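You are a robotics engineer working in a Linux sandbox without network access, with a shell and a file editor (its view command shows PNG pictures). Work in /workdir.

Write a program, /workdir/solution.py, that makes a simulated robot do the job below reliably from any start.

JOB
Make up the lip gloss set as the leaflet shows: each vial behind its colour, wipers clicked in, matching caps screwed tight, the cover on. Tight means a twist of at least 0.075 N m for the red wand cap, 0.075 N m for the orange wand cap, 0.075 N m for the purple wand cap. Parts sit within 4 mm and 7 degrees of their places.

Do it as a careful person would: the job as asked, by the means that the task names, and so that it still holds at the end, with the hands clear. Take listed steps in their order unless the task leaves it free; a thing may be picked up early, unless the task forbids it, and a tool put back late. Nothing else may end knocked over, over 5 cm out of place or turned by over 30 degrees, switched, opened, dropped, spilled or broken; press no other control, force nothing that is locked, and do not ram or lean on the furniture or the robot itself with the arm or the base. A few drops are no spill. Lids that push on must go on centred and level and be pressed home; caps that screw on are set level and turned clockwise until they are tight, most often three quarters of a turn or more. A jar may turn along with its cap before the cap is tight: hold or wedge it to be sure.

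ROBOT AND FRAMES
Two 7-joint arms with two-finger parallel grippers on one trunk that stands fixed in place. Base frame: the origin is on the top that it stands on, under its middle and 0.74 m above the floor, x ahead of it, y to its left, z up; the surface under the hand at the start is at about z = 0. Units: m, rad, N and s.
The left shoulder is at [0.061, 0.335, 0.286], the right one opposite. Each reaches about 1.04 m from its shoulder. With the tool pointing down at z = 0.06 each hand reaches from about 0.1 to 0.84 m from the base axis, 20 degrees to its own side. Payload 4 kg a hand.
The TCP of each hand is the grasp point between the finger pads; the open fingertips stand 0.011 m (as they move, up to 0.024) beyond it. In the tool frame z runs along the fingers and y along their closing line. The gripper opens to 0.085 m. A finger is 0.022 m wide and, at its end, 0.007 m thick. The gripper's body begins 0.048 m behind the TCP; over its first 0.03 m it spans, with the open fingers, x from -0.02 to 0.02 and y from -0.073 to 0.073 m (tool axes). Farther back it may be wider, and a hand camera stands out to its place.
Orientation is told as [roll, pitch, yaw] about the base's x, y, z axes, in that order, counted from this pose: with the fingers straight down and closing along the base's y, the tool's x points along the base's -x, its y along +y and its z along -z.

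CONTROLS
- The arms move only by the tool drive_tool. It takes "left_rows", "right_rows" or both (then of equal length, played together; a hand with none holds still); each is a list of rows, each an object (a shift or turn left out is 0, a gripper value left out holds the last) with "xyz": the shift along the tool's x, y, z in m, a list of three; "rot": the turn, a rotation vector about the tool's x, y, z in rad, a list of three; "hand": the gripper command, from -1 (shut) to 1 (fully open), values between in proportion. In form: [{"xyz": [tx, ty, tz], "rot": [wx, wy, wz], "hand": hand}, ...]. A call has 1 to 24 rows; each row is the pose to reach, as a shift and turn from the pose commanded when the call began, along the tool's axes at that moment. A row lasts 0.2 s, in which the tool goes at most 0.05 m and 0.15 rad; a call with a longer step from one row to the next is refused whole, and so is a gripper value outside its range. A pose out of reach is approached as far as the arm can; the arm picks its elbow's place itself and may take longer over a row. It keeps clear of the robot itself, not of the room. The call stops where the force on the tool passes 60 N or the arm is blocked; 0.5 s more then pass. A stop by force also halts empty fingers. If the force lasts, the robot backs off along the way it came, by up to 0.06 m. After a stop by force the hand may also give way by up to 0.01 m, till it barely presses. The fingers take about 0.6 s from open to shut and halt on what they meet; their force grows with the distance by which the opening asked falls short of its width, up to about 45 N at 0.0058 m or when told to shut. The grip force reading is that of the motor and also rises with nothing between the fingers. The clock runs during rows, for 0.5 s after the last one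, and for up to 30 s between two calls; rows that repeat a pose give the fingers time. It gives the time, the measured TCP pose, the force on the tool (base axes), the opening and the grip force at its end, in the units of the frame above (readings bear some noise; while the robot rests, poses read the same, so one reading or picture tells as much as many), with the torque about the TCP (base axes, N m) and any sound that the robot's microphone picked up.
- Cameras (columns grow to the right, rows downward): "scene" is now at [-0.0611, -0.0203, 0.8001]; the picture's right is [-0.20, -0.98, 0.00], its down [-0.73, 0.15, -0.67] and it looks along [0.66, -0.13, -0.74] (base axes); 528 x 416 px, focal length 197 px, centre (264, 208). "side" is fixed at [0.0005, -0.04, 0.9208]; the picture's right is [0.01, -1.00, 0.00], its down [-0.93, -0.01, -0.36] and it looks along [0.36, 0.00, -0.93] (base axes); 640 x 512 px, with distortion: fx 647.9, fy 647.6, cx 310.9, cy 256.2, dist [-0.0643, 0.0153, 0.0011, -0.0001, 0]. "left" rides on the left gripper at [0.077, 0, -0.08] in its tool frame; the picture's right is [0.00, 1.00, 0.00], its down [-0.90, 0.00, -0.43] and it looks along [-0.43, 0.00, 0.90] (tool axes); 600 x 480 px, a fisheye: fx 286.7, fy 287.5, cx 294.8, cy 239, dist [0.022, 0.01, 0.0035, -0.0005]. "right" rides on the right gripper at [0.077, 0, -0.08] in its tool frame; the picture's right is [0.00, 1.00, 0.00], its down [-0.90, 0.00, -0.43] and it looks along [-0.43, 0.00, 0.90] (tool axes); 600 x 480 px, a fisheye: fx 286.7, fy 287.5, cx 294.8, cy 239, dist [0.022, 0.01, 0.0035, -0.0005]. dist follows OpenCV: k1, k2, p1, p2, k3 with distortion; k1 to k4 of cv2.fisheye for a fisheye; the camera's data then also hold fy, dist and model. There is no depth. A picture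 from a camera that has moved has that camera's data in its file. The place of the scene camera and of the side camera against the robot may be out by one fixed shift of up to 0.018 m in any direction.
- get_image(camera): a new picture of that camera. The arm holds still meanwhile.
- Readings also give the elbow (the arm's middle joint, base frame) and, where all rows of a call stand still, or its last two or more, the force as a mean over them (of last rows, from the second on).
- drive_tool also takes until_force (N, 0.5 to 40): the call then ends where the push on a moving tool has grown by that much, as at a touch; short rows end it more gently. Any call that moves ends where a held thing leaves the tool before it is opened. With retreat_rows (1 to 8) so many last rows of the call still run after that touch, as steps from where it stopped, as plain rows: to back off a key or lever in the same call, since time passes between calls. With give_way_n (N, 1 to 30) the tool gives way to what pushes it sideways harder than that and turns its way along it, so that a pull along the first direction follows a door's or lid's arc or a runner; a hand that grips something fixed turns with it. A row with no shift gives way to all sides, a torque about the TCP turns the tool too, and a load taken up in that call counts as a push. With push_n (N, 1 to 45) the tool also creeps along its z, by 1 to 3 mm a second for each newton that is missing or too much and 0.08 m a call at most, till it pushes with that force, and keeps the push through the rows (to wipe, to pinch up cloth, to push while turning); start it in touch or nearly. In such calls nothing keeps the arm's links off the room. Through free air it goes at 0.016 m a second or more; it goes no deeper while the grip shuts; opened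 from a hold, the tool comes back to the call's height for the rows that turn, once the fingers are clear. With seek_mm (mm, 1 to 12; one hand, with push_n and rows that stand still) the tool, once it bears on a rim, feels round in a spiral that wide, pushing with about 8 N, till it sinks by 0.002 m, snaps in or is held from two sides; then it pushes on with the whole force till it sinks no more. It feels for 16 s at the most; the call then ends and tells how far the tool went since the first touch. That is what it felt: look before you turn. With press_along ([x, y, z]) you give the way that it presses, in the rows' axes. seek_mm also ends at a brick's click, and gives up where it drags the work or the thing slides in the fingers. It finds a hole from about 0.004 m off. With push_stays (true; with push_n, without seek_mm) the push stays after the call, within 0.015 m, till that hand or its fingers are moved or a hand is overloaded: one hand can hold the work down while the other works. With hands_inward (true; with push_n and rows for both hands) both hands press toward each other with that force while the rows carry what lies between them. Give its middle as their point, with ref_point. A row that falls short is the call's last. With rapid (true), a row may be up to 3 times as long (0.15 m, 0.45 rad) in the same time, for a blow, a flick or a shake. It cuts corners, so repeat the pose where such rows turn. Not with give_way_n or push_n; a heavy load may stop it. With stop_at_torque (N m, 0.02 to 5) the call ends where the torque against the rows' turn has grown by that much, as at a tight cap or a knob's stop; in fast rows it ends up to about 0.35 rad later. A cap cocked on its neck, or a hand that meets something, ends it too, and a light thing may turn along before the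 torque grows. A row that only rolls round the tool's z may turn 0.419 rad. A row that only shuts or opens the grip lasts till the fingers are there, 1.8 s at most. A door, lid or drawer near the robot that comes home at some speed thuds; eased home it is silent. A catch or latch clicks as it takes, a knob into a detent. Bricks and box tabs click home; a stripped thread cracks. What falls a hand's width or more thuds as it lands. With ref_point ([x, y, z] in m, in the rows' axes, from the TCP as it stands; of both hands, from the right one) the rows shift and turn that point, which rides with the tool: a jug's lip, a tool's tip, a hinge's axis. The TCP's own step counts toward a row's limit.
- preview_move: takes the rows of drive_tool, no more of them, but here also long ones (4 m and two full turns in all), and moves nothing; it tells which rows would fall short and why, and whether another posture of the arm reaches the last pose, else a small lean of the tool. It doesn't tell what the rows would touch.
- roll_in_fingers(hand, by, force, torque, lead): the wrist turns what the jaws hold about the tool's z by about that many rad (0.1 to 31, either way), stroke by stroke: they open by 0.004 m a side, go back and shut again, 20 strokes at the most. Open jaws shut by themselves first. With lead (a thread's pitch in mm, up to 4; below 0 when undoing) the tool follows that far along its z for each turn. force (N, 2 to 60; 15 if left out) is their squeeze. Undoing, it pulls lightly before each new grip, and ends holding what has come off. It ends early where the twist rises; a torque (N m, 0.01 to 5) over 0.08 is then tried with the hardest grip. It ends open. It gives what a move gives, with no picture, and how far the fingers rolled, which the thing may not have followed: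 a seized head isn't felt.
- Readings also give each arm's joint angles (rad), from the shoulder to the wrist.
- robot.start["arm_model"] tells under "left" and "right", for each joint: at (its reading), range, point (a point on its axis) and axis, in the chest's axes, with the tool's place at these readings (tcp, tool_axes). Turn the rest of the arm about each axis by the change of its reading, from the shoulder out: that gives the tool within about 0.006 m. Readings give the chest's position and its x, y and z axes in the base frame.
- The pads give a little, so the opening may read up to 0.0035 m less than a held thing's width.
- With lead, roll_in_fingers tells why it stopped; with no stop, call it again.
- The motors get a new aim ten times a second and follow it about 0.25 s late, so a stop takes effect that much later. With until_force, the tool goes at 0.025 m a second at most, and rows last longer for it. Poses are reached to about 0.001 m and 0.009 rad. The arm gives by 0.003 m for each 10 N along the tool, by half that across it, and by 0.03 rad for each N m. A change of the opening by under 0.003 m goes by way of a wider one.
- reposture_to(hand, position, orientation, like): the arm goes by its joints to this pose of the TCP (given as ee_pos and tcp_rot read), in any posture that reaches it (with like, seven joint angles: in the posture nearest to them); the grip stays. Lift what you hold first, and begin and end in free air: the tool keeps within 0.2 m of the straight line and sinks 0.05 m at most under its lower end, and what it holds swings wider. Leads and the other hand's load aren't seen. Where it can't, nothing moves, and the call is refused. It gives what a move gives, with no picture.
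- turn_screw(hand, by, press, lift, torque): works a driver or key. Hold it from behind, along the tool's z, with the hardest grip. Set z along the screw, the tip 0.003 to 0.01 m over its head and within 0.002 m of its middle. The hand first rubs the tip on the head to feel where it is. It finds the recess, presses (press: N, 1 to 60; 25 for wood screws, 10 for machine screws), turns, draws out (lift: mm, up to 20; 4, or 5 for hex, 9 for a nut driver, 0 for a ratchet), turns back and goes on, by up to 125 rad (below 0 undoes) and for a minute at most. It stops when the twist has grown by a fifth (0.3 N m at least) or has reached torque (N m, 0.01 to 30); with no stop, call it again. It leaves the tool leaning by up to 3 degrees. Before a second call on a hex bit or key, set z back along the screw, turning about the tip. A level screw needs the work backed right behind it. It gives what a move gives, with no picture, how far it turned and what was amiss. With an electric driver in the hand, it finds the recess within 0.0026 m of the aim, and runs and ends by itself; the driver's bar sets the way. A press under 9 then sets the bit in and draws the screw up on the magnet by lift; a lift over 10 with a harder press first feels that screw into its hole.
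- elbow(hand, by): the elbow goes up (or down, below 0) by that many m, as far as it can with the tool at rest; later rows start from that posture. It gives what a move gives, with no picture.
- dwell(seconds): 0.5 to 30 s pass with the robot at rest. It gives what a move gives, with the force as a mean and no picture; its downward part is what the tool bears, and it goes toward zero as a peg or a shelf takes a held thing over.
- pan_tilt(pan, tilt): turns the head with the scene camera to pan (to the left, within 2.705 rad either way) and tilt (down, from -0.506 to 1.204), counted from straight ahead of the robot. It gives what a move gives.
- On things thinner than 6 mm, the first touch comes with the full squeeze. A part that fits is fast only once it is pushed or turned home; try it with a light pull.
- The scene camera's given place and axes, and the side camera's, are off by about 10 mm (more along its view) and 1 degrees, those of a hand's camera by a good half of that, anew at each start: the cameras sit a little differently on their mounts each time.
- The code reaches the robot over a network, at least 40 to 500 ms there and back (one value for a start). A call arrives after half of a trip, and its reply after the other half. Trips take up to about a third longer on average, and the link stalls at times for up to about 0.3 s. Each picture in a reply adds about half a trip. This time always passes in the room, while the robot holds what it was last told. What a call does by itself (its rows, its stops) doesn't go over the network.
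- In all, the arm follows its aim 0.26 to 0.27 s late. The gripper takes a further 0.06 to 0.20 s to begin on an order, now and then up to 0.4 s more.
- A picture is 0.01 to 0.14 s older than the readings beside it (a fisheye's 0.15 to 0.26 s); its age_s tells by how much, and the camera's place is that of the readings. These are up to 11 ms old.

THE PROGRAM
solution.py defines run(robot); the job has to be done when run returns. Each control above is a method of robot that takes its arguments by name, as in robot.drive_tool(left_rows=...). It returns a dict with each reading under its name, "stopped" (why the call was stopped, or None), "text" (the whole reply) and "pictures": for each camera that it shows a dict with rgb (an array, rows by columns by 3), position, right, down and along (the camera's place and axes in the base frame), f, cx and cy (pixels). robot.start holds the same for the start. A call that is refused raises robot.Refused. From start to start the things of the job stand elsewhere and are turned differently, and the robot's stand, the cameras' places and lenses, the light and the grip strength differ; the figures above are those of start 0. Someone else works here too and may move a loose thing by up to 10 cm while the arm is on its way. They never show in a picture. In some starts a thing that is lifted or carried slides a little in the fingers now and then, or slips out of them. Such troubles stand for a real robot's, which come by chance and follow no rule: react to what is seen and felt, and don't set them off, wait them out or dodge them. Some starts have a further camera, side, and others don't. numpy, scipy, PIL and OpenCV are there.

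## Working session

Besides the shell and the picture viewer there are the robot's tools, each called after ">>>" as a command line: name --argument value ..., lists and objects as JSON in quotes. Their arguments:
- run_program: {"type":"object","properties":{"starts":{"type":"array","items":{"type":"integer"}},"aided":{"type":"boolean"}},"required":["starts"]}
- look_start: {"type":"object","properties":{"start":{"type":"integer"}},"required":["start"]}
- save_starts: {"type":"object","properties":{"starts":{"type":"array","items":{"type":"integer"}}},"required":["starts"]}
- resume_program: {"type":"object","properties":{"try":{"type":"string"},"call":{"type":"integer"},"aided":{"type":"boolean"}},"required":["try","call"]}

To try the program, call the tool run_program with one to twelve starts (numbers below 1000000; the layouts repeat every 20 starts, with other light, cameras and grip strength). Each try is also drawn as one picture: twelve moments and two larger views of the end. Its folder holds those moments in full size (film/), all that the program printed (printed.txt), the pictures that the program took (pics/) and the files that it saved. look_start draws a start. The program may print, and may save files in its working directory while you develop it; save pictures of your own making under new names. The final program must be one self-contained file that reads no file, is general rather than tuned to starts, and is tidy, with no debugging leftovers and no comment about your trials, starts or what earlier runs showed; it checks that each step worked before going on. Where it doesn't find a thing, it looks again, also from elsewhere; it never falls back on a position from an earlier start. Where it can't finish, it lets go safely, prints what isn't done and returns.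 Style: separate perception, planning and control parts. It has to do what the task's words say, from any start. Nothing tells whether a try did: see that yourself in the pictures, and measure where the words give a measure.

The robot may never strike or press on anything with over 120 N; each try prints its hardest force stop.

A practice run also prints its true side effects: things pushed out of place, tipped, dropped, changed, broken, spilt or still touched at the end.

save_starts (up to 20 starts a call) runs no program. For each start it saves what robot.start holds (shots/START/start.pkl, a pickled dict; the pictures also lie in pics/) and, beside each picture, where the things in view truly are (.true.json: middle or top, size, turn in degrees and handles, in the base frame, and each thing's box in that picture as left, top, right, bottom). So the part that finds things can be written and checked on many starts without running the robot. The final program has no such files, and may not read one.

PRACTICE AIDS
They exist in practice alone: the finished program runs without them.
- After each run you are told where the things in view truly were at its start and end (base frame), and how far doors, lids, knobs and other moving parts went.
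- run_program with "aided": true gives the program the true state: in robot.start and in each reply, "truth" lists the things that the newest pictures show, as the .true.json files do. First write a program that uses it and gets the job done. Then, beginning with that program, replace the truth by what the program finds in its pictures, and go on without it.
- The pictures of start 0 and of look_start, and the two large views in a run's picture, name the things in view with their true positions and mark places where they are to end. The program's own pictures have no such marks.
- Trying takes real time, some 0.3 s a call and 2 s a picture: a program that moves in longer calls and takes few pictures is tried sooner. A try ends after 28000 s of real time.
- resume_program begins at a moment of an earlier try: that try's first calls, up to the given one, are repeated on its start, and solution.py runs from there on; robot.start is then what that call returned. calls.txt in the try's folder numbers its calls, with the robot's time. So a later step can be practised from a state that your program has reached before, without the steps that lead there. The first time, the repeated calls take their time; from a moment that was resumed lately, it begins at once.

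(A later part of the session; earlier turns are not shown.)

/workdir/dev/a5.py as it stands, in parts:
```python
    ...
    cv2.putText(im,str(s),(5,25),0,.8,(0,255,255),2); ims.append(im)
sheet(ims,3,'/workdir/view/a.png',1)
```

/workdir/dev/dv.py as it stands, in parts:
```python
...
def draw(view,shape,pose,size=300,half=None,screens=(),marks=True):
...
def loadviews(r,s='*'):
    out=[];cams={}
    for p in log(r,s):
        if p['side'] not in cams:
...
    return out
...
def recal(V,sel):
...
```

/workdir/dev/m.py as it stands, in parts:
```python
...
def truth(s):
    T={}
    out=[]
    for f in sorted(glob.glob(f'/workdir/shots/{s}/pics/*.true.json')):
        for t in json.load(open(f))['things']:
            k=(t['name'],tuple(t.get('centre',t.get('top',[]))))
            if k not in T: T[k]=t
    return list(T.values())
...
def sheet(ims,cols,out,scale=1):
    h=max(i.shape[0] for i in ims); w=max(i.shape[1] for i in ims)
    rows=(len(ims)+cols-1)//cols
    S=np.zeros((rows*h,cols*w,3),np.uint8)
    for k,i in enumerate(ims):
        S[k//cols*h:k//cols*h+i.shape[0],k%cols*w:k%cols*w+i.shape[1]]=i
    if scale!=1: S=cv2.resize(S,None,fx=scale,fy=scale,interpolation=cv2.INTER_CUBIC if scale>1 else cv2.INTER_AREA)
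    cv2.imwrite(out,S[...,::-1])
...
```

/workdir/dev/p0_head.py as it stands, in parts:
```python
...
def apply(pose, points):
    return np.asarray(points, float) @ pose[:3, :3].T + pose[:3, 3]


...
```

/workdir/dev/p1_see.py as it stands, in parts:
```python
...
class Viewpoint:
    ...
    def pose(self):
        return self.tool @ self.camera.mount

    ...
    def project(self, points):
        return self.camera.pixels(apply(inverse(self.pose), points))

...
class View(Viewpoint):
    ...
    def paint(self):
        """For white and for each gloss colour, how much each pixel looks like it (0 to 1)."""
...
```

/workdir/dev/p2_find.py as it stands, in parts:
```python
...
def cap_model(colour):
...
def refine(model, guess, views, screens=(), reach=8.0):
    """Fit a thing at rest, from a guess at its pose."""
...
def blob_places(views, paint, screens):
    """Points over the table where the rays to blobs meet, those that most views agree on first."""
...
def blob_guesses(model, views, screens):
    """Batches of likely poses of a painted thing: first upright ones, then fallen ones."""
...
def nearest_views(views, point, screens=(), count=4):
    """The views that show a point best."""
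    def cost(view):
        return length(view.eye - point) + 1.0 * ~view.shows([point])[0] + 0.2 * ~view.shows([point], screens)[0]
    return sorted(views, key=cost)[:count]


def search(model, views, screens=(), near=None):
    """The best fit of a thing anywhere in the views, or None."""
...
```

```bash
cd /workdir/dev && cat p3_plan.py p4_ctrl.py dbg.py dv.py t1.py m.py tr.sh trf.sh
```

```text
# ======================================================================================
# Planning: reach and paths
# ======================================================================================

UPPER_ARM, FOREARM, HAND_LENGTH = 0.421, 0.3143, 0.3095
WRIST_SPAN = (0.262, 0.715)


class Reach:
    """An arm's kinematics with its elbow up."""

    def __init__(self, model, chest):
        self.shoulder = np.add(chest, [*model["point"][0][:2], model["point"][1][2]])
        self.sign = -np.sign(model["axis"][0][2])

    def wrist(self, tool):
        """The wrist's bearing, distance over the ground and height, counted from the shoulder."""
        x, y, z = tool[:3, 3] - HAND_LENGTH * tool[:3, 2] - self.shoulder
        return np.array([np.arctan2(y, x), np.hypot(x, y), z])

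    def twist(self, tool):
        """How far the hand is turned from the middle of its range, where the camera is outermost."""
        return wrap(tool_angles(tool)[0] - self.wrist(tool)[0] - np.pi)

    def posture(self, tool):
        bearing, radius, height = self.wrist(tool)
        bend = (radius ** 2 + height ** 2 - UPPER_ARM ** 2 - FOREARM ** 2) / (2 * UPPER_ARM * FOREARM)
        elbow = np.arccos(np.clip(bend, -1, 1))
        lift = np.arctan2(radius, height) - np.arctan2(FOREARM * np.sin(elbow), UPPER_ARM + FOREARM * bend)
        hand = inverse(turn(z=bearing) @ turn(y=lift + elbow)) @ tool
        roll = np.arctan2(hand[1, 2], hand[0, 2])
        spin = wrap(np.arctan2(hand[2, 1], -hand[2, 0]) - np.pi)
        return np.array([-self.sign * bearing, lift, 0.0, elbow, self.sign * roll, tilt(hand), self.sign * spin])

    def strain(self, tool):
        """How awkward a pose is for the arm; infinite where it is out of reach."""
        span, twist = np.hypot(*self.wrist(tool)[1:]), abs(self.twist(tool))
        if not WRIST_SPAN[0] < span < WRIST_SPAN[1] or twist > 2.75 or self.posture(tool)[5] > 1.9:
            return np.inf
        return 0.1 * twist + ramp(twist, 2.0, 2.75) + ramp(span, 0.30, WRIST_SPAN[0]) + ramp(span, 0.55, 0.72)

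    def within_span(self, tool):
        """The pose, shifted toward or away from the shoulder as far as the wrist's span requires."""
        bearing, radius, height = self.wrist(tool)
        least, most = (np.sqrt(max(span ** 2 - height ** 2, 0.19 ** 2))
                       for span in (WRIST_SPAN[0] + 0.001, WRIST_SPAN[1] - 0.001))
        change = np.clip(radius, least, most) - radius
        return shift(change * np.cos(bearing), change * np.sin(bearing)) @ tool

    def swing(self, start, goal, start_twist=None):
        """Poses from start to goal that keep the wrist within its span and its range of twist."""
        first = self.twist(start) if start_twist is None else start_twist
        (_, *from_angles), (goal_yaw, *to_angles) = tool_angles(start), tool_angles(goal)
        turned = self.twist(goal) - first + self.wrist(goal)[0] - self.wrist(start)[0]
        count = int(max(abs(turned) / 0.9, length(goal[:3, 3] - start[:3, 3]) / 0.09)) + 1
        places = np.linspace(start[:3, 3], goal[:3, 3], count + 1)[1:-1]
        angles = np.linspace([goal_yaw - turned, *from_angles], [goal_yaw, *to_angles], count + 1)[1:-1]
        return [self.within_span(tool_pose(place, *angle)) for place, angle in zip(places, angles)] + [goal]

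    def route(self, start, goal, height, start_twist=None):
        """Up to a travelling height, across, and down to the goal."""
        above_start, above_goal = (raised(pose, max(0.0, height - pose[2, 3])) for pose in (start, goal))
        return [above_start, *self.swing(above_start, above_goal, start_twist), goal]


# ======================================================================================
# Control
# ======================================================================================

ARM_GIVE = np.array([0.00015, 0.00015, 0.00035])


class Setback(Exception):
    """A step did not go as planned; the job looks again and tries once more."""


class Link:
    """Calls the robot and keeps its newest readings."""

    def __init__(self, robot):
        self.robot = robot
        self.readings = dict(robot.start)

    def call(self, control, **arguments):
        try:
            reply = getattr(self.robot, control)(**arguments)
        except self.robot.Refused as refusal:
            raise Setback(f"{control} was refused: {refusal}") from refusal
        if "clock" in reply:
            self.readings = {**self.readings, **reply}
        return reply


def paced(start, path, step, turn_step):
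    """One pose for each row along a path, easing in and out."""
    poses = [start, *path]
    legs = [np.r_[b[:3, 3] - a[:3, 3], rotation_vector(inverse(a) @ b)] for a, b in zip(poses, poses[1:])]
    ends = np.cumsum([0.0] + [max(length(leg[:3]) / step, length(leg[3:]) / turn_step, 1e-6) for leg in legs])
    count = int(np.ceil(ends[-1] + min(2.0, ends[-1])))
    speeds = np.minimum(np.minimum(np.arange(1, count + 1), np.arange(count, 0, -1)), 3)
    rows = []
    for progress in np.cumsum(speeds) / speeds.sum() * ends[-1]:
        k = min(np.searchsorted(ends, progress), len(legs)) - 1
        part = legs[k] * (progress - ends[k]) / (ends[k + 1] - ends[k])
        rows.append(shift(*part[:3]) @ poses[k] @ turn(*part[3:]))
    return rows


class Arm:
    """One arm with its gripper and its camera."""

    def __init__(self, link, side):
        start = link.robot.start
        self.link, self.side = link, side
        self.reach = Reach(start["arm_model"][side], start["chest position"])
        self.camera = HandCamera(start["pictures"][side])
        self.aim = self.pose

    def reading(self, name):
        return self.link.readings[f"{self.side}_{name}"]

    @property
    def pose(self):
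        return tool_pose(self.reading("ee_pos"), *self.reading("tcp_rot")[::-1])

    @property
    def unloaded_pose(self):
        """Where the tool would be if the arm did not give way to the force on it."""
        push = self.reading("force") @ self.pose[:3, :3]
        return self.pose @ shift(*(-ARM_GIVE * push * (abs(push) > 2)))

    @property
    def opening(self):
        return self.reading("gripper_width")

    @property
    def twist(self):
        """The hand's twist, counted on past half a turn where the wrist is wound that far."""
        twist, joints = self.reach.twist(self.pose), self.reading("joint angles")
        wound = -self.reach.sign * (joints[6] + joints[4] * np.cos(joints[5]))
        return wound + wrap(twist - wound)

    def look(self):
        picture = self.link.call("get_image", camera=self.side)["pictures"][self.side]
        return View(self.camera, picture["rgb"], self.pose, self.opening)

    def rows(self, poses, opening=None):
        grip = {} if opening is None else {"hand": float(2 * opening / FULL_OPENING - 1)}
        rows, turned = [], np.zeros(3)
        for pose in poses:
            step = inverse(self.aim) @ pose
            ways = rotation_vector(step) + np.outer([0, -2 * np.pi], unit(rotation_vector(step)))
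            turned = ways[length(ways - turned).argmin()]
            rows.append({"xyz": step[:3, 3].tolist(), "rot": turned.tolist(), **grip})
        return {f"{self.side}_rows": rows}

    def can_follow(self, path):
        kept = np.unique(np.linspace(len(path) - 1, 0, 24).round().astype(int))
        return "fall short" not in self.link.call("preview_move", **self.rows([path[k] for k in kept]))["text"]

    def drive(self, poses, opening=None, **options):
        """Play one row for each pose.  Returns why the rows were stopped, or None."""
        for first in range(0, len(poses), 24):
            part = poses[first:first + 24]
            reply = self.link.call("drive_tool", **self.rows(part, opening), **options)
            stopped = reply["stopped"] or ("out of reach" if "out of reach" in reply["text"] else None)
            self.aim = self.unloaded_pose if stopped or "push_n" in options else part[-1]
            if stopped:
                return stopped
        return None

    def follow(self, *legs, step=0.045, turn_step=0.14, opening=None, rest=2):
        """Go through free air along legs, each a list of poses, halting briefly after each."""
        poses = [self.aim]
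        for leg in legs:
            poses += paced(poses[-1], leg, step, turn_step) + [leg[-1]]
        stopped = self.drive(poses[1:] + rest * poses[-1:], opening)
        if stopped:
            raise Setback(f"the {self.side} arm was stopped: {stopped}")

    def settle(self, goal, point=(0, 0, 0), tolerance=0.0005):
        """Correct in free air until a point that rides with the tool is where the goal puts it."""
        for _ in range(3):
            miss = apply(goal, point) - apply(self.pose, point)
            turned = rotation_vector(inverse(self.pose) @ goal)
            if length(miss[:2]) < tolerance and abs(miss[2]) < 2 * tolerance and length(turned) < 0.009:
                break
            if length(turned) < 0.009:
                self.aim = shift(*-miss) @ goal
            else:
                self.aim = self.pose
            self.drive([goal] * 2)

    def travel(self, goal, height, **pace):
        path = self.reach.route(self.aim, goal, height, self.twist)
        if not self.can_follow(path):
            raise Setback(f"the {self.side} arm has no clear way to its goal")
        self.follow(path[:1], path[1:-1], path[-1:], **pace)

    def reposture(self, goal):
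        """Go to a pose by the joints, ending with the elbow up."""
        self.link.call("reposture_to", hand=self.side, position=goal[:3, 3].tolist(),
                       orientation=tool_angles(goal)[::-1].tolist(), like=self.reach.posture(goal).tolist())
        self.aim = self.pose

    def set_opening(self, opening):
        self.drive([self.aim], opening)

    def force(self):
        """The mean force on the resting tool."""
        self.link.call("dwell", seconds=0.5)
        return np.array(self.reading("force"))



# ---- development only ----
import pickle as _pk, sys as _sys, traceback as _tb, time as _time
_LOG=[]; _F=open('trace.txt','w'); _STATE={}
np.set_printoptions(linewidth=200,suppress=True,precision=2)
def note(*a): print(*a,file=_F); _F.flush()
def ps(P): return '%s %s'%(np.round(P[:3,3]*1e3,1),np.round(np.degrees(Rotation.from_matrix(P[:3,:3]).as_euler('xyz')),1))
_call=Link.call
def _logged(self,control,**a):
    _STATE['n']=_STATE.get('n',0)+1
    who='>'.join(f.name for f in _tb.extract_stack()[:-1] if f.filename.endswith('solution.py') and f.name not in('run','_run','drive','<module>','_look','_w') and not f.name.startswith('<'))
    try: r=_call(self,control,**a)
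    except Exception as e: note('#%d'%_STATE['n'],who,control,'EXC',e); raise
    if r.get('truth'): _STATE['truth']=r['truth']
    opt={k:(round(v,3) if isinstance(v,float) else v) for k,v in a.items() if not k.endswith('rows') and k not in('like','position','orientation')}
    if 'clock' in r:
        extra=[x for x in r['text'].split('\n') if not x.startswith(('left_','right_','chest','head','clock','truth')) and 'joints allow' not in x and 'stops so far' not in x]
        for h in SIDES:
            if a.get('hand')==h or h+'_rows' in a or (control=='dwell' and h==_STATE.get('h')):
                _STATE['h']=h
                note('#%d'%_STATE['n'],'t=%.0f'%r['clock'],who,opt or '',h[0].upper(),np.array(r[h+'_ee_pos'])*1e3,r[h+'_tcp_rot'],'F',r[h+'_force'],'T',r[h+'_ft_torque'],'w %.1f'%(r[h+'_gripper_width']*1e3),r[h+'_gripper_force'],'q',np.round(r[h+'_joint angles'],1),'|',' / '.join(extra))
    elif control=='preview_move':
        if 'every' not in r['text']: note('#%d'%_STATE['n'],who,r['text'])
    else: note('#%d'%_STATE['n'],who,'PIC',len(_LOG))
    _STATE['who']=who
    return r
Link.call=_logged
_look0=Arm.look
def _look(self,*a,**k):
    v=_look0(self,*a,**k)
    _LOG.append(dict(side=self.side,png=cv2.imencode('.png',np.clip(v.rgb/v.camera.gain+.5,0,255).astype(np.uint8))[1],tool=v.tool,opening=v.opening,cam=v.camera.__dict__,truth=_STATE.get('truth'),who=_STATE['who'],call=_STATE['n']))
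    return v
Arm.look=_look
_run=run
def run(robot):
    _STATE['truth']=robot.start.get('truth')
    try: _run(robot)
    finally: _pk.dump(_LOG,open('log.pkl','wb'))
import sys,os,glob,types,pickle,time
from m import *
PARTS=sorted(glob.glob('/workdir/dev/p[0-9]_*.py'))
S=types.ModuleType('S'); sys.modules['S']=S
for f in PARTS: exec(compile(open(f).read(),f,'exec'),S.__dict__)
globals().update({k:v for k,v in S.__dict__.items() if not k.startswith('__')})
np.set_printoptions(linewidth=200,suppress=True,precision=2)
def tpose(t): return shift(t['centre'][0],t['centre'][1],t['foot_top_z'][0])@turn(z=np.radians(t['yaw']))
def ps(P): return '%s %s'%(np.round(P[:3,3]*1e3,2),np.round(np.degrees(Rotation.from_matrix(P[:3,:3]).as_euler('xyz')),1))
def draw(view,shape,pose,size=300,half=None,screens=(),marks=True):
    e=match_edges(view,shape,pose,2,screens); u=view.project(apply(pose,e.points))
    if len(u)==0: u=view.project(apply(pose,[shape.middle]))
    c=np.round((u.max(0)+u.min(0))/2); half=half or int((u.max(0)-u.min(0)).max()*.6+8)
    k=size/(2*half+1)
    M=np.array([[k,0,(half+.5-c[0])*k-.5],[0,k,(half+.5-c[1])*k-.5]])
    im=cv2.warpAffine(np.clip(view.rgb,0,255).astype(np.uint8),M,(size,size),flags=cv2.INTER_CUBIC)
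    if marks:
      for p,f in zip(u,e.found&(abs(e.misses(pose))<1.2)):
        q=M@np.r_[p,1]; cv2.circle(im,(int(round(q[0])),int(round(q[1]))),1,(0,255,0) if f else (0,200,255),-1)
    return np.ascontiguousarray(im[::-1,::-1])
def loadviews(r,s='*'):
    out=[];cams={}
    for p in log(r,s):
        if p['side'] not in cams:
            c=cams[p['side']]=HandCamera.__new__(HandCamera); c.size=(480,600); c.__dict__.update(p['cam'])
        v=View(cams[p['side']],cv2.imdecode(p['png'],-1),p['tool'],p['opening']); v.load=p.get('load',[]); v.info={k:x for k,x in p.items() if k!='png'}; out.append(v)
    return out
def u8(v,g=1): return np.ascontiguousarray(np.clip(v.rgb*g,0,255).astype(np.uint8)[::-1,::-1])
def crop(v,P,half,size=300,g=1.2):
    u=v.project(np.array([P],float))[0]
    return cv2.resize(cv2.getRectSubPix(np.clip(v.rgb*g,0,255).astype(np.uint8),(2*half,2*half),tuple(map(float,u)))[::-1,::-1],(size,size),interpolation=cv2.INTER_CUBIC)
def recal(V,sel):
    m=stand_model()
    for side in SIDES:
        W=[v for v in sel if v.info['side']==side]
        if not W: continue
        W[0].camera.mount=shift(*CAMERA_PLACE) @ turn(y=-CAMERA_PITCH) @ turn(z=np.pi / 2)
        fits=[fit_shape(m.standing,mark_guesses(m,[v])[0],[v],freedom(height=.01,tip=.02)) for v in W]
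        r=calibrate_mount(W[0].camera,m.standing,fits); print('cal',side,ps(r),ps(W[0].camera.mount))
from dv import *
def models():
    M={'gloss stand':stand_model(),'gloss set leaflet':leaflet_model(),'vial board':board_model(VIAL_FELT_HALF),'wand board':board_model(WAND_FELT_HALF),'clear cover':cover_model()}
    for c in COLOURS: M[c+' gloss vial']=vial_model(c); M[c+' wand cap']=cap_model(c)
    for k in range(3): M['white wiper %d'%k]=wiper_model()
    return M
def test(V,T):
    scr=[]
    for n,m in models().items():
        t0=time.time(); f=search(m,V,scr,np.array([t for t in T if t['name']==n][0]['centre'])+.03 if 'board' in n else None)
        if f is None: print('  ',n,'NOT FOUND %.1fs'%(time.time()-t0)); continue
        off={'vial':(0,0,.035),'cap':(0,0,-.0097),'wiper':(0,0,.0075),'cover':(0,0,.049),'stand':(0,0,.015),'leaflet':(.0965,0,.133),'board':(0,0,0)}[m.kind]
        c=apply(f.pose,off); t=min((t for t in T if n.startswith(t['name'])),key=lambda t:length(c-t['centre']))
        print('   %-18s'%n,'err',(c-t['centre'])*1e3,'yaw %.1f/%.0f tilt %.1f/%.0f sup %.2f wit %d %.1fs'%(np.degrees(heading(f.pose)),t['yaw'],np.degrees(tilt(f.pose)),t['tilt'],f.support,f.witnesses,time.time()-t0))
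        if m.kind=='stand': print('     ',read_labels(f.pose,V),read_labels(f.pose@turn(z=np.pi),V))
        if m.kind not in('cover','board'): scr+=[b.grown(.012 if m.kind=='leaflet' else .001).moved(f.pose) for b in m.boxes]
if __name__=='__main__':
  for s in (7,9,0):
    V=loadviews(11,s); print(s); recal(V,[v for v in V[:26] if 'calib' in v.info['who'] or V.index(v) in (9,11,21,23)])
    if sys.argv[1]=='a': V=[v for v in V[:26] if 'survey' in v.info['who']]
    else: V=V[-12:]
    test(V,[t for v in V for t in v.info['truth']])
import json,glob,pickle,numpy as np,cv2
def truth(s):
    T={}
    out=[]
    for f in sorted(glob.glob(f'/workdir/shots/{s}/pics/*.true.json')):
        for t in json.load(open(f))['things']:
            k=(t['name'],tuple(t.get('centre',t.get('top',[]))))
            if k not in T: T[k]=t
    return list(T.values())
def start(s): return pickle.load(open(f'/workdir/shots/{s}/start.pkl','rb'))
def sheet(ims,cols,out,scale=1):
    h=max(i.shape[0] for i in ims); w=max(i.shape[1] for i in ims)
    rows=(len(ims)+cols-1)//cols
    S=np.zeros((rows*h,cols*w,3),np.uint8)
    for k,i in enumerate(ims):
        S[k//cols*h:k//cols*h+i.shape[0],k%cols*w:k%cols*w+i.shape[1]]=i
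    if scale!=1: S=cv2.resize(S,None,fx=scale,fy=scale,interpolation=cv2.INTER_CUBIC if scale>1 else cv2.INTER_AREA)
    cv2.imwrite(out,S[...,::-1])
def log(r,s="*"):
    return pickle.load(open(glob.glob(f'/workdir/runs/{r:03d}_start{s}/log.pkl')[0],'rb'))
#!/bin/bash
# tr.sh run start  -> trace without force/torque
sed -E 's/ F \[[^]]*\] T \[[^]]*\]//; s/ +/ /g; s/\[ /[/g' /workdir/runs/$(printf %03d $1)_start$2/trace.txt
#!/bin/bash
sed -E 's/ q \[[^]]*\]//; s/ +/ /g; s/\[ /[/g; s/, /,/g; s/; the commanded pose now.*//' /workdir/runs/$(printf %03d $1)_*$2*/trace.txt
```

```bash
cd /workdir/dev && cat e7.py e6.py; ls ../runs
```

```text
def tpose(t): return shift(t['centre'][0],t['centre'][1],t['foot_top_z'][0])@turn(z=np.radians(t['yaw']))
TR={}
def tr(n):
    L=[t for t in _STATE['truth'] if t['name']==n]
    if L: TR[n]=L
    return TR[n]
def best(arm,P,yaws): return min((tool_pose(P,y) for y in yaws),key=arm.reach.strain)
def park(arm):
    s=arm.reach.sign; return tool_pose([0.31,0.42*s,0.17],-2.0*s)
def rp(a,T,why):
    t=_time.time(); note('--',why,ps(T))
    try: a.reposture(T)
    except Setback as e: pass
    note('   real %.1f'%(_time.time()-t),'elbow',a.reading('elbow'),'want',a.reach.posture(T))
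def run(robot):
    link=Link(robot); L,R=Arm(link,'left'),Arm(link,'right')
    for t in robot.start['truth']: tr(t['name'])
    for a in (L,R): rp(a,park(a),'park')
    rd=np.arange(12)*np.pi/6
    S=tpose(tr('gloss stand')[0])[:3,3]; F=tpose(tr('gloss set leaflet')[0])[:3,3]
    g=tpose(tr('red gloss vial')[0]); T=best(L,g[:3,3]+[0,0,.056],heading(g)+np.arange(4)*np.pi/2)
    L.set_opening(.036); rp(L,raised(T,.045),'above vial'); L.follow([T],step=.01); L.set_opening(.018); L.follow([raised(T,.09)])
    for k in range(2):
        rp(L,best(L,S+[0,0,.155],rd),'above stand'); rp(L,L.pose@turn(z=1.5),'turn'); rp(L,shift(.01)@L.pose,'1cm'); rp(L,raised(T,.09),'back')
    L.follow([T],step=.01); L.set_opening(.036); L.follow([raised(T,.09)])
    rp(L,tool_pose([.44,.40,.2],np.pi),'shelf'); rp(L,park(L),'park')
    rp(L,tool_pose([.27,.56,.17],-2.4,-.7),'wall'); rp(L,park(L),'park')
    C=tpose(tr('clear cover')[0])[:3,3]
    R.set_opening(.004)
    rp(R,best(R,C+[0,0,.135],rd),'over cover'); rp(R,best(R,C+[0,0,.115],rd),'into cover'); rp(R,park(R),'park')
    rp(R,best(R,F+[-.03,0,.15],rd),'into leaflet')
def tpose(t): return shift(t['centre'][0],t['centre'][1],t['foot_top_z'][0])@turn(z=np.radians(t['yaw']))
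TR={}
def tr(n):
    L=[t for t in _STATE['truth'] if t['name']==n]
    if L: TR[n]=L
    return TR[n]
def show(n): note('   TRUTH',[(t['centre'],t['yaw'],t['tilt'],t['foot_top_z']) for t in tr(n)])
def best(arm,P,yaws): return min((tool_pose(P,y) for y in yaws),key=arm.reach.strain)
def park(arm): 
    s=arm.reach.sign; return tool_pose([0.33,0.36*s,0.2],np.pi/2*-s)
def calib(arm):
    fits=[]
    for tw,z,off in((-2.2,.14,0),(-1.2,.2,.05),(0,.14,0),(1.2,.2,-.05),(2.2,.14,0),(1.2,.14,.04)):
        c=tpose(tr('gloss stand')[0])[:3,3]; b=np.arctan2(*(c-arm.reach.shoulder)[1::-1])
        arm.travel(arm.reach.within_span(tool_pose([c[0],c[1],z],b+np.pi-tw*arm.reach.sign)@shift(-.02,off,0)),.14)
        v=arm.look(); fits.append(fit_shape(StandShape(),tpose(tr('gloss stand')[0]),[v],freedom(height=.01,tip=.02),reach=12))
    S=calibrate_mount(arm.camera,fits); note('calib',ps(S),[f.support for f in fits]); return S
def park(arm):
    s=arm.reach.sign; return tool_pose([0.31,0.46*s,0.17],-2.0*s)
def survey(a):
    s=a.reach.sign
    for x,y,z,yaw in ((.34,.36,.18,np.pi),(.32,.2,.18,2.9),(.27,.04,.18,2.6),(.25,.04,.18,1.6),(.31,.2,.18,1.6)):
        try: a.travel(a.reach.within_span(tool_pose([x,y*s,z],yaw*s)),.17,opening=.085); a.look()
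        except Setback as e: note(e)
    a.link.call('elbow',hand=a.side,by=.2)
    a.travel(park(a),.17); a.look(); a.reposture(park(a))
def run(robot):
    link=Link(robot); L,R=Arm(link,'left'),Arm(link,'right')
    for t in robot.start['truth']: tr(t['name'])
    for a in (L,R):
        p=park(a); x=min(p[0,3],a.pose[0,3]); a.follow([frame([x,p[1,3],a.pose[2,3]],a.pose[:3,:3])],[frame([x,*p[1:3,3]],a.pose[:3,:3])]); a.reposture(p); a.look()
    for a in (R,L): calib(a); survey(a)
    S=tpose(tr('gloss stand')[0])
    def drop(a,name,P,h,w,yaws,where,lean,z):
        try:
            T=best(a,P+[0,0,h],yaws); a.travel(raised(T,.03),.16,opening=w+.014); a.follow([T],step=.01); a.set_opening(w-.005)
            a.follow([raised(T,.11)]); a.look(); show(name)
            b=np.arctan2(*(np.array(where)-a.reach.shoulder[:2])[::-1])
            a.travel(tool_pose([*where,z],b+np.pi,-lean),max(z,T[2,3]+.11)); a.look(); show(name); a.set_opening(w+.02); a.force()
            for d in(-.04,.04): a.travel(a.reach.within_span(tool_pose([*where,.15],b+np.pi)@shift(-.03,d)),.16); a.look()
            show(name)
        except Setback as e: note(name,e)
    W=[tpose(t) for t in robot.start['truth'] if 'wiper' in t['name']]
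    rd=np.arange(12)*np.pi/6
    for g,wh,l in zip(W,((.17,.17),(.36,.18),W[2][:2,3]),(.7,0,.7)): drop(L,'white wiper',g[:3,3],.029,.0142,rd,wh,l,.13)
    for c,wh,l in zip(COLOURS,((.25,.52),(.4,.5)),(.7,0)):
        g=tpose(tr(c+' gloss vial')[0]); drop(L,c+' gloss vial',g[:3,3],.056,.022,heading(g)+np.arange(4)*np.pi/2,wh,l,.16)
    for c,wh,l in zip(COLOURS,((.37,-.41),(.18,-.05),(.36,-.03)),(0,0,0)):
        g=tpose(tr(c+' wand cap')[0]); drop(R,c+' wand cap',g[:3,3],.086,.022,rd,wh,l,.21)
    g=tpose(tr('clear cover')[0]); drop(R,'clear cover',g[:3,3],.09,.042,heading(g)+np.arange(2)*np.pi,(.44,-.33),0,.21)
    R.travel(park(R),.17); L.travel(park(L),.17)
    for a in (R,L): survey(a)
002_start0
003_start13
003_start5
004_start5
005_start5
006_start5
007_start5
008_start5
009_start5
010_start14
010_start3
010_start4
011_start0
011_start13
011_start7
011_start9
012_start13
012_start14
012_start6
```

View /workdir/start0/pics/000_side.png

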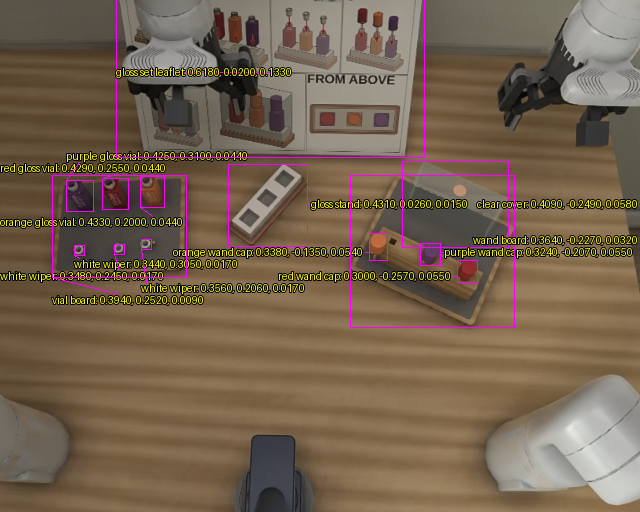

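```bash
cd /workdir/dev && python3 - <<'E'
from m import *
for s in range(20):
    T=truth(s); seen={}
    for t in T:
        if 'centre' in t: seen.setdefault(t['name'],[]).append(t)
    def f(n,y=True): 
        if n not in seen: return n[:3]+'?'
        return ' '.join('(%.0f,%.0f%s)'%(t['centre'][0]*100,t['centre'][1]*100,',%d'%t['yaw'] if y else '') for t in seen[n])
    print(s,'S',f('gloss stand'),'VB',f('vial board'),'WB',f('wand board'),'C',f('clear cover'),'L',f('gloss set leaflet'))
print(sorted({t['name'] for s in range(20) for t in truth(s)}))
E
python3 t1.py b
```

```text
0 S (43,3,143) VB (39,25,-86) WB (36,-23,-116) C (41,-25,-116) L (62,2,-90)
1 S (34,9,168) VB (32,37,-101) WB (31,-11,-86) C (36,-11,-86) L (54,9,-90)
2 S (21,26,-68) VB (38,23,-88) WB (32,-26,-82) C (37,-26,-82) L (61,4,-93)
3 S (17,36,-73) VB (33,42,-83) WB (30,-9,-72) C (36,-7,55) L (56,17,-93)
4 S (11,1,78) VB (33,28,-78) WB (32,-20,-114) C (36,-22,-114) L (56,4,-90)
5 S (30,17,150) VB (35,37,-75) WB (40,-14,-100) C (45,-14,-100) L (62,12,-90)
6 S (19,-5,35) VB (26,22,-107) WB (30,-30,-90) C (36,-32,-161) L (50,-2,-91)
7 S (26,11,0) VB (33,35,-105) WB (34,-17,-107) C (38,-18,-107) L (57,12,-90)
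8 S (22,7,147) VB (29,26,-86) WB (30,-24,-72) C (35,-20,93) L (56,-1,-90)
9 S (26,1,-180) VB (34,34,-108) WB (31,-15,-95) C (36,-15,-95) L (56,5,-90)
10 S (34,-1,-113) VB (30,24,-93) WB (28,-27,-97) C (33,-27,-97) L (54,-5,-92)
11 S (31,2,134) VB (30,30,-104) WB (28,-22,-84) C (33,-21,-84) L (55,9,-88)
12 S (33,8,-68) VB (25,31,-97) WB (26,-18,-86) C (31,-17,-86) L (51,5,-87)
13 S (29,4,-46) VB (35,29,-92) WB (33,-27,-69) C (37,-25,-69) L (57,2,-90)
14 S (26,10,-146) VB (22,36,-78) WB (21,-11,-102) C (26,-12,-102) L (44,13,-91)
15 S (30,4,-29) VB (31,30,-93) WB (32,-24,-104) C (37,-26,-104) L (55,4,-91)
16 S (28,3,1) VB (28,30,-92) WB (25,-20,-58) C (30,-18,-58) L (50,9,-88)
17 S (28,15,101) VB (24,38,-95) WB (22,-15,-84) C (26,-14,-84) L (46,9,-92)
18 S (28,2,-116) VB (32,30,-99) WB (31,-25,-97) C (36,-26,-97) L (55,-1,-87)
19 S (27,6,-149) VB (28,25,-82) WB (28,-21,-101) C (33,-22,-101) L (51,-1,-92)
['clear cover', 'gloss set leaflet', 'gloss stand', 'orange gloss vial', 'orange wand cap', 'post board', 'purple gloss vial', 'purple wand cap', 'red gloss vial', 'red wand cap', 'vial board', 'wand board', 'white wiper']
7
cal left [257.07 109.62  -0.  ] [ 0.  -0.   0.2] [ 79.94  -0.15 -73.82] [-26.    0.1  90.2]
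cal right [257.06 109.57   0.  ] [ 0.  -0.   0.3] [ 76.08   0.81 -69.6 ] [-25.6   0.3  90. ]
   gloss stand        err [-0.13 -0.39  0.  ] yaw 0.2/0 tilt 0.0/0 sup 0.87 wit 4 2.9s
      (np.float32(0.25951278), ['red', 'orange', 'purple']) (np.float32(-0.010800458), ['orange', 'red', 'purple'])
   gloss set leaflet  err [3.21 3.85 0.  ] yaw 0.5/-90 tilt 0.0/0 sup 0.70 wit 3 2.4s
   vial board         err [ 0.43  0.23 -9.  ] yaw 74.6/-105 tilt 0.0/0 sup 0.89 wit 4 2.9s
   wand board         err [ -0.    -0.49 -32.  ] yaw 72.7/-107 tilt 0.0/0 sup 0.84 wit 4 2.9s
   clear cover        err [ 0.15 -0.59 -0.02] yaw 1.3/-179 tilt 5.8/6 sup 0.90 wit 4 3.5s
   red gloss vial NOT FOUND 2.9s
   red wand cap NOT FOUND 2.5s
   orange gloss vial  err [ 0.29 -0.35 -0.28] yaw 31.2/122 tilt 0.4/0 sup 0.83 wit 4 1.9s
   orange wand cap    err [ 0.15 -0.58  0.42] yaw -13.8/-70 tilt 91.4/90 sup 0.95 wit 4 1.6s
   purple gloss vial  err [-0.57  0.22 -0.02] yaw -2.0/176 tilt 0.6/0 sup 0.79 wit 4 1.9s
   purple wand cap    err [-13.07   3.83   0.55] yaw -90.2/-108 tilt 88.4/90 sup 0.56 wit 4 5.7s
   white wiper 0      err [-0.51 -0.04 -0.34] yaw 0.0/25 tilt 0.2/0 sup 1.00 wit 4 2.4s
   white wiper 1      err [ 2.07 -1.65  0.04] yaw 100.4/-1 tilt 36.5/79 sup 0.84 wit 4 4.8s
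   white wiper 2      err [-0.27  0.38  0.78] yaw -156.0/-26 tilt 73.7/79 sup 0.86 wit 4 4.5s
9
cal left [255.51   8.11   0.  ] [-0.   0.   0.6] [ 82.96   1.46 -80.82] [-25.4   0.1  90. ]
cal right [255.56   7.97   0.  ] [-0.   0.   0.5] [ 78.     2.69 -87.02] [-25.3  -0.1  89.8]
   gloss stand        err [-0.28  0.07 -0.  ] yaw 0.5/-180 tilt 0.0/0 sup 0.76 wit 4 1.6s
      (np.float32(0.0011009979), ['purple', 'orange', 'red']) (np.float32(0.29510975), ['red', 'orange', 'purple'])
   gloss set leaflet  err [3.19 3.2  0.  ] yaw 1.0/-90 tilt 0.0/0 sup 0.65 wit 3 1.6s
   vial board         err [-0.53 -0.03 -9.  ] yaw 72.5/-108 tilt 0.0/0 sup 0.87 wit 4 1.8s
   wand board         err [ -1.05  -0.27 -32.  ] yaw 85.3/-95 tilt 0.0/0 sup 0.75 wit 4 1.8s
   clear cover        err [ 0.16  0.32 -0.36] yaw 3.2/-177 tilt 0.1/0 sup 0.91 wit 4 2.1s
   red gloss vial     err [ 0.65  1.1  -1.53] yaw 58.0/-91 tilt 88.2/90 sup 0.66 wit 4 2.4s
   red wand cap NOT FOUND 1.8s
   orange gloss vial NOT FOUND 1.4s
   orange wand cap    err [-1.2  -0.35  0.58] yaw 23.6/-67 tilt 94.5/90 sup 0.98 wit 4 1.2s
   purple gloss vial  err [-0.01  0.25  0.1 ] yaw -17.3/-108 tilt 0.5/0 sup 0.72 wit 4 1.4s
   purple wand cap    err [ 13.97  27.77 -31.74] yaw -0.0/-28 tilt 0.1/90 sup 0.53 wit 4 3.7s
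   white wiper 0      err [ 0.28  0.16 -0.48] yaw 0.0/-142 tilt 0.6/0 sup 0.99 wit 4 2.8s
   white wiper 1      err [ 0.37 -0.16  1.15] yaw 20.9/71 tilt 49.4/47 sup 0.86 wit 4 4.3s
   white wiper 2      err [ 0.1  -0.   -2.31] yaw 176.9/-45 tilt 41.6/79 sup 0.81 wit 4 5.3s
0
cal left [430.81  26.29   0.  ] [  0.   -0.  142.9] [ 74.45   1.94 -74.5 ] [-26.2  -0.3  89.9]
cal right [430.96  26.31  -0.  ] [  0.   -0.  142.9] [ 80.23  -1.66 -82.73] [-25.8   0.2  89.8]
   gloss stand        err [-0.09  0.26  0.  ] yaw 142.9/143 tilt 0.0/0 sup 1.00 wit 4 1.6s
      (0.0, None) (np.float32(-0.004149933), ['purple', 'red', 'orange'])
   gloss set leaflet  err [ 5.93  3.64 -0.  ] yaw 0.3/-90 tilt 0.0/0 sup 0.81 wit 4 1.5s
   vial board         err [ 0.4   0.68 -9.  ] yaw 95.1/-85 tilt 0.0/0 sup 0.95 wit 4 2.1s
   wand board         err [ -0.31  -0.19 -32.  ] yaw 64.0/-116 tilt 0.0/0 sup 0.83 wit 4 1.9s
   clear cover        err [-0.35 -0.46  0.48] yaw 5.7/-174 tilt 5.5/6 sup 0.88 wit 4 1.9s
   red gloss vial     err [ 0.45  0.04 -0.57] yaw -20.8/-172 tilt 88.4/90 sup 0.73 wit 4 1.9s
   red wand cap       err [0.09 0.39 0.21] yaw -34.6/-36 tilt 90.0/90 sup 0.80 wit 4 0.7s
   orange gloss vial  err [-0.04 -0.1   0.84] yaw 26.3/-63 tilt 1.1/0 sup 0.92 wit 4 0.8s
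   orange wand cap    err [-1.02 -0.56 -0.5 ] yaw 10.9/23 tilt 88.6/90 sup 0.89 wit 4 0.8s
   purple gloss vial  err [ 0.38  0.56 -0.05] yaw 4.5/-85 tilt 1.4/0 sup 0.74 wit 4 0.8s
   purple wand cap    err [  1.9   -1.59 -14.  ] yaw 53.1/-37 tilt 63.2/90 sup 0.70 wit 4 3.8s
   white wiper 0      err [ 0.05  2.36 -1.8 ] yaw 0.0/-121 tilt 1.5/30 sup 0.74 wit 4 2.7s
   white wiper 1      err [-1.    0.14  0.77] yaw -157.3/-24 tilt 72.7/79 sup 0.92 wit 4 6.1s
   white wiper 2      err [-0.05 -0.36  0.57] yaw -115.5/175 tilt 76.1/79 sup 0.83 wit 4 6.8s
```

```bash
cd /workdir/dev && python3 - <<'E'
from m import *
for s in range(20):
    for t in truth(s):
        if t['name']=='post board': print(s,t)
E
cat > t4.py <<'E'
from t1 import *
ims=[]
for s in (7,9,0):
    V=loadviews(11,s); recal(V,[v for v in V[:26] if 'calib' in v.info['who'] or V.index(v) in (9,11,21,23)])
    V=V[-12:]; T=[t for v in V for t in v.info['truth'] if t['name']=='purple wand cap']; c=np.array(T[-1]['centre']); m=cap_model('purple')
    print(s,T[-1],blob_places(V,'purple',[])[:3])
    f=search(m,V)
    for v in nearest_views(V,c): ims.append(draw(v,m.bare,f.pose,half=70))
sheet(ims,4,'/workdir/view/a.png')
E
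python3 t4.py | grep -v ^cal
```

```text
2 {'name': 'post board', 'centre': [0.615, -0.042, 0.671], 'size': [0.25, 0.2, 0.022], 'yaw': -90.0, 'tilt': 0, 'foot_top_z': [0.66, 0.682]}
7 {'name': 'purple wand cap', 'centre': [0.375, -0.032, 0.011], 'size': [0.022, 0.022, 0.081], 'yaw': -108.0, 'tilt': 90, 'foot_top_z': [-0.004, 0.026]} [array([ 0.4 , -0.04,  0.02]), array([0.49, 0.25, 0.04]), array([0.37, 0.4 , 0.04])]
9 {'name': 'purple wand cap', 'centre': [0.363, -0.021, 0.011], 'size': [0.022, 0.022, 0.081], 'yaw': -28.0, 'tilt': 90, 'foot_top_z': [-0.005, 0.027]} [array([0.38, 0.  , 0.02]), array([0.49, 0.18, 0.04]), array([0.38, 0.38, 0.04])]
0 {'name': 'purple wand cap', 'centre': [0.349, -0.05, 0.011], 'size': [0.022, 0.022, 0.081], 'yaw': -37.0, 'tilt': 90, 'foot_top_z': [-0.004, 0.026]} [array([ 0.37, -0.03,  0.02]), array([0.42, 0.31, 0.04]), array([0.54, 0.15, 0.04])]
```

View /workdir/view/a.png

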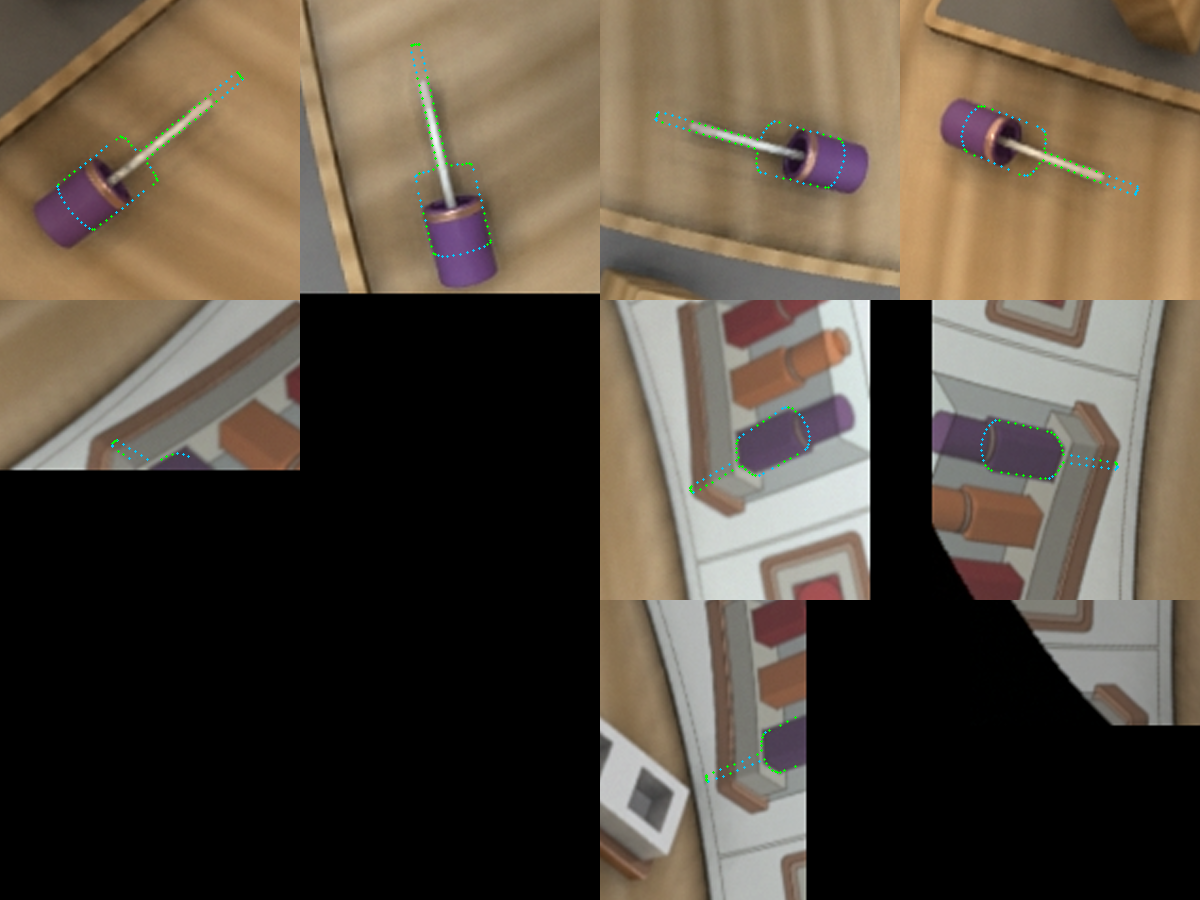

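```bash
cd /workdir/dev && cat > t4.py <<'E'
from t1 import *
ims=[]
for s in (7,9,0):
    V=loadviews(11,s); recal(V,[v for v in V[:26] if 'calib' in v.info['who'] or V.index(v) in (9,11,21,23)])
    V=V[-12:]; T=[t for v in V for t in v.info['truth'] if t['name']=='purple wand cap']; c=np.array(T[-1]['centre']); m=cap_model('purple')
    W=nearest_views(V,c)
    print(s,blob_places(V,'purple',[])[0]*1e3)
    B=list(blob_guesses(m,V,[]))
    for g in B[len(B)//2]:
        f=refine(m,g,W); print('  g',g[:3,2],apply(g,m.standing.middle)*1e3,'->',f.pose[:3,2],apply(f.pose,m.standing.middle)*1e3,'%.2f'%f.support)
    for v in W[:2]:
        u=v.project(np.array([c]))[0]
        for k in('purple','white'):
            ims.append(cv2.cvtColor(cv2.resize(cv2.getRectSubPix(np.uint8(v.paint[k]*255),(140,140),tuple(map(float,u)))[::-1,::-1],(300,300)),cv2.COLOR_GRAY2RGB))
sheet(ims,4,'/workdir/view/a.png',.7)
E
python3 t4.py | grep -v ^cal
```

```text
7 [400.74 -41.47  15.72]
  g [-0.13 -0.48  0.87] [400.74 -41.47  15.72] -> [-0.23 -0.34  0.91] [399.83 -38.94  15.43] 0.39
  g [-0.19 -0.46  0.87] [400.74 -41.47  15.72] -> [-0.24 -0.33  0.91] [398.81 -38.64  18.46] 0.40
  g [-0.07 -0.5   0.87] [400.74 -41.47  15.72] -> [-0.2  -0.33  0.92] [402.9  -39.42   9.15] 0.45
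  g [-0.25 -0.43  0.87] [400.74 -41.47  15.72] -> [-0.24 -0.38  0.89] [395.77 -43.79  28.68] 0.39
9 [376.16   4.65  15.05]
  g [-0.5  -0.07  0.87] [376.16   4.65  15.05] -> [-0.39 -0.14  0.91] [376.95   4.62   9.92] 0.51
  g [-0.5   0.    0.87] [376.16   4.65  15.05] -> [-0.38 -0.15  0.91] [377.03   4.41  10.43] 0.51
  g [-0.48 -0.13  0.87] [376.16   4.65  15.05] -> [-0.39 -0.15  0.91] [376.97   4.59  10.43] 0.53
  g [-0.5   0.07  0.87] [376.16   4.65  15.05] -> [-0.44 -0.12  0.89] [378.48   4.07   6.8 ] 0.48
0 [366.05 -28.01  15.08]
  g [0.   0.5  0.87] [366.05 -28.01  15.08] -> [-0.02  0.41  0.91] [365.35 -30.02   9.18] 0.54
  g [0.19 0.46 0.87] [366.05 -28.01  15.08] -> [0.21 0.51 0.84] [363.28 -28.63  21.65] 0.56
  g [0.07 0.5  0.87] [366.05 -28.01  15.08] -> [0.07 0.46 0.89] [363.89 -30.6   12.21] 0.59
  g [-0.07  0.5   0.87] [366.05 -28.01  15.08] -> [-0.1   0.39  0.91] [365.7  -30.12  10.51] 0.52
```

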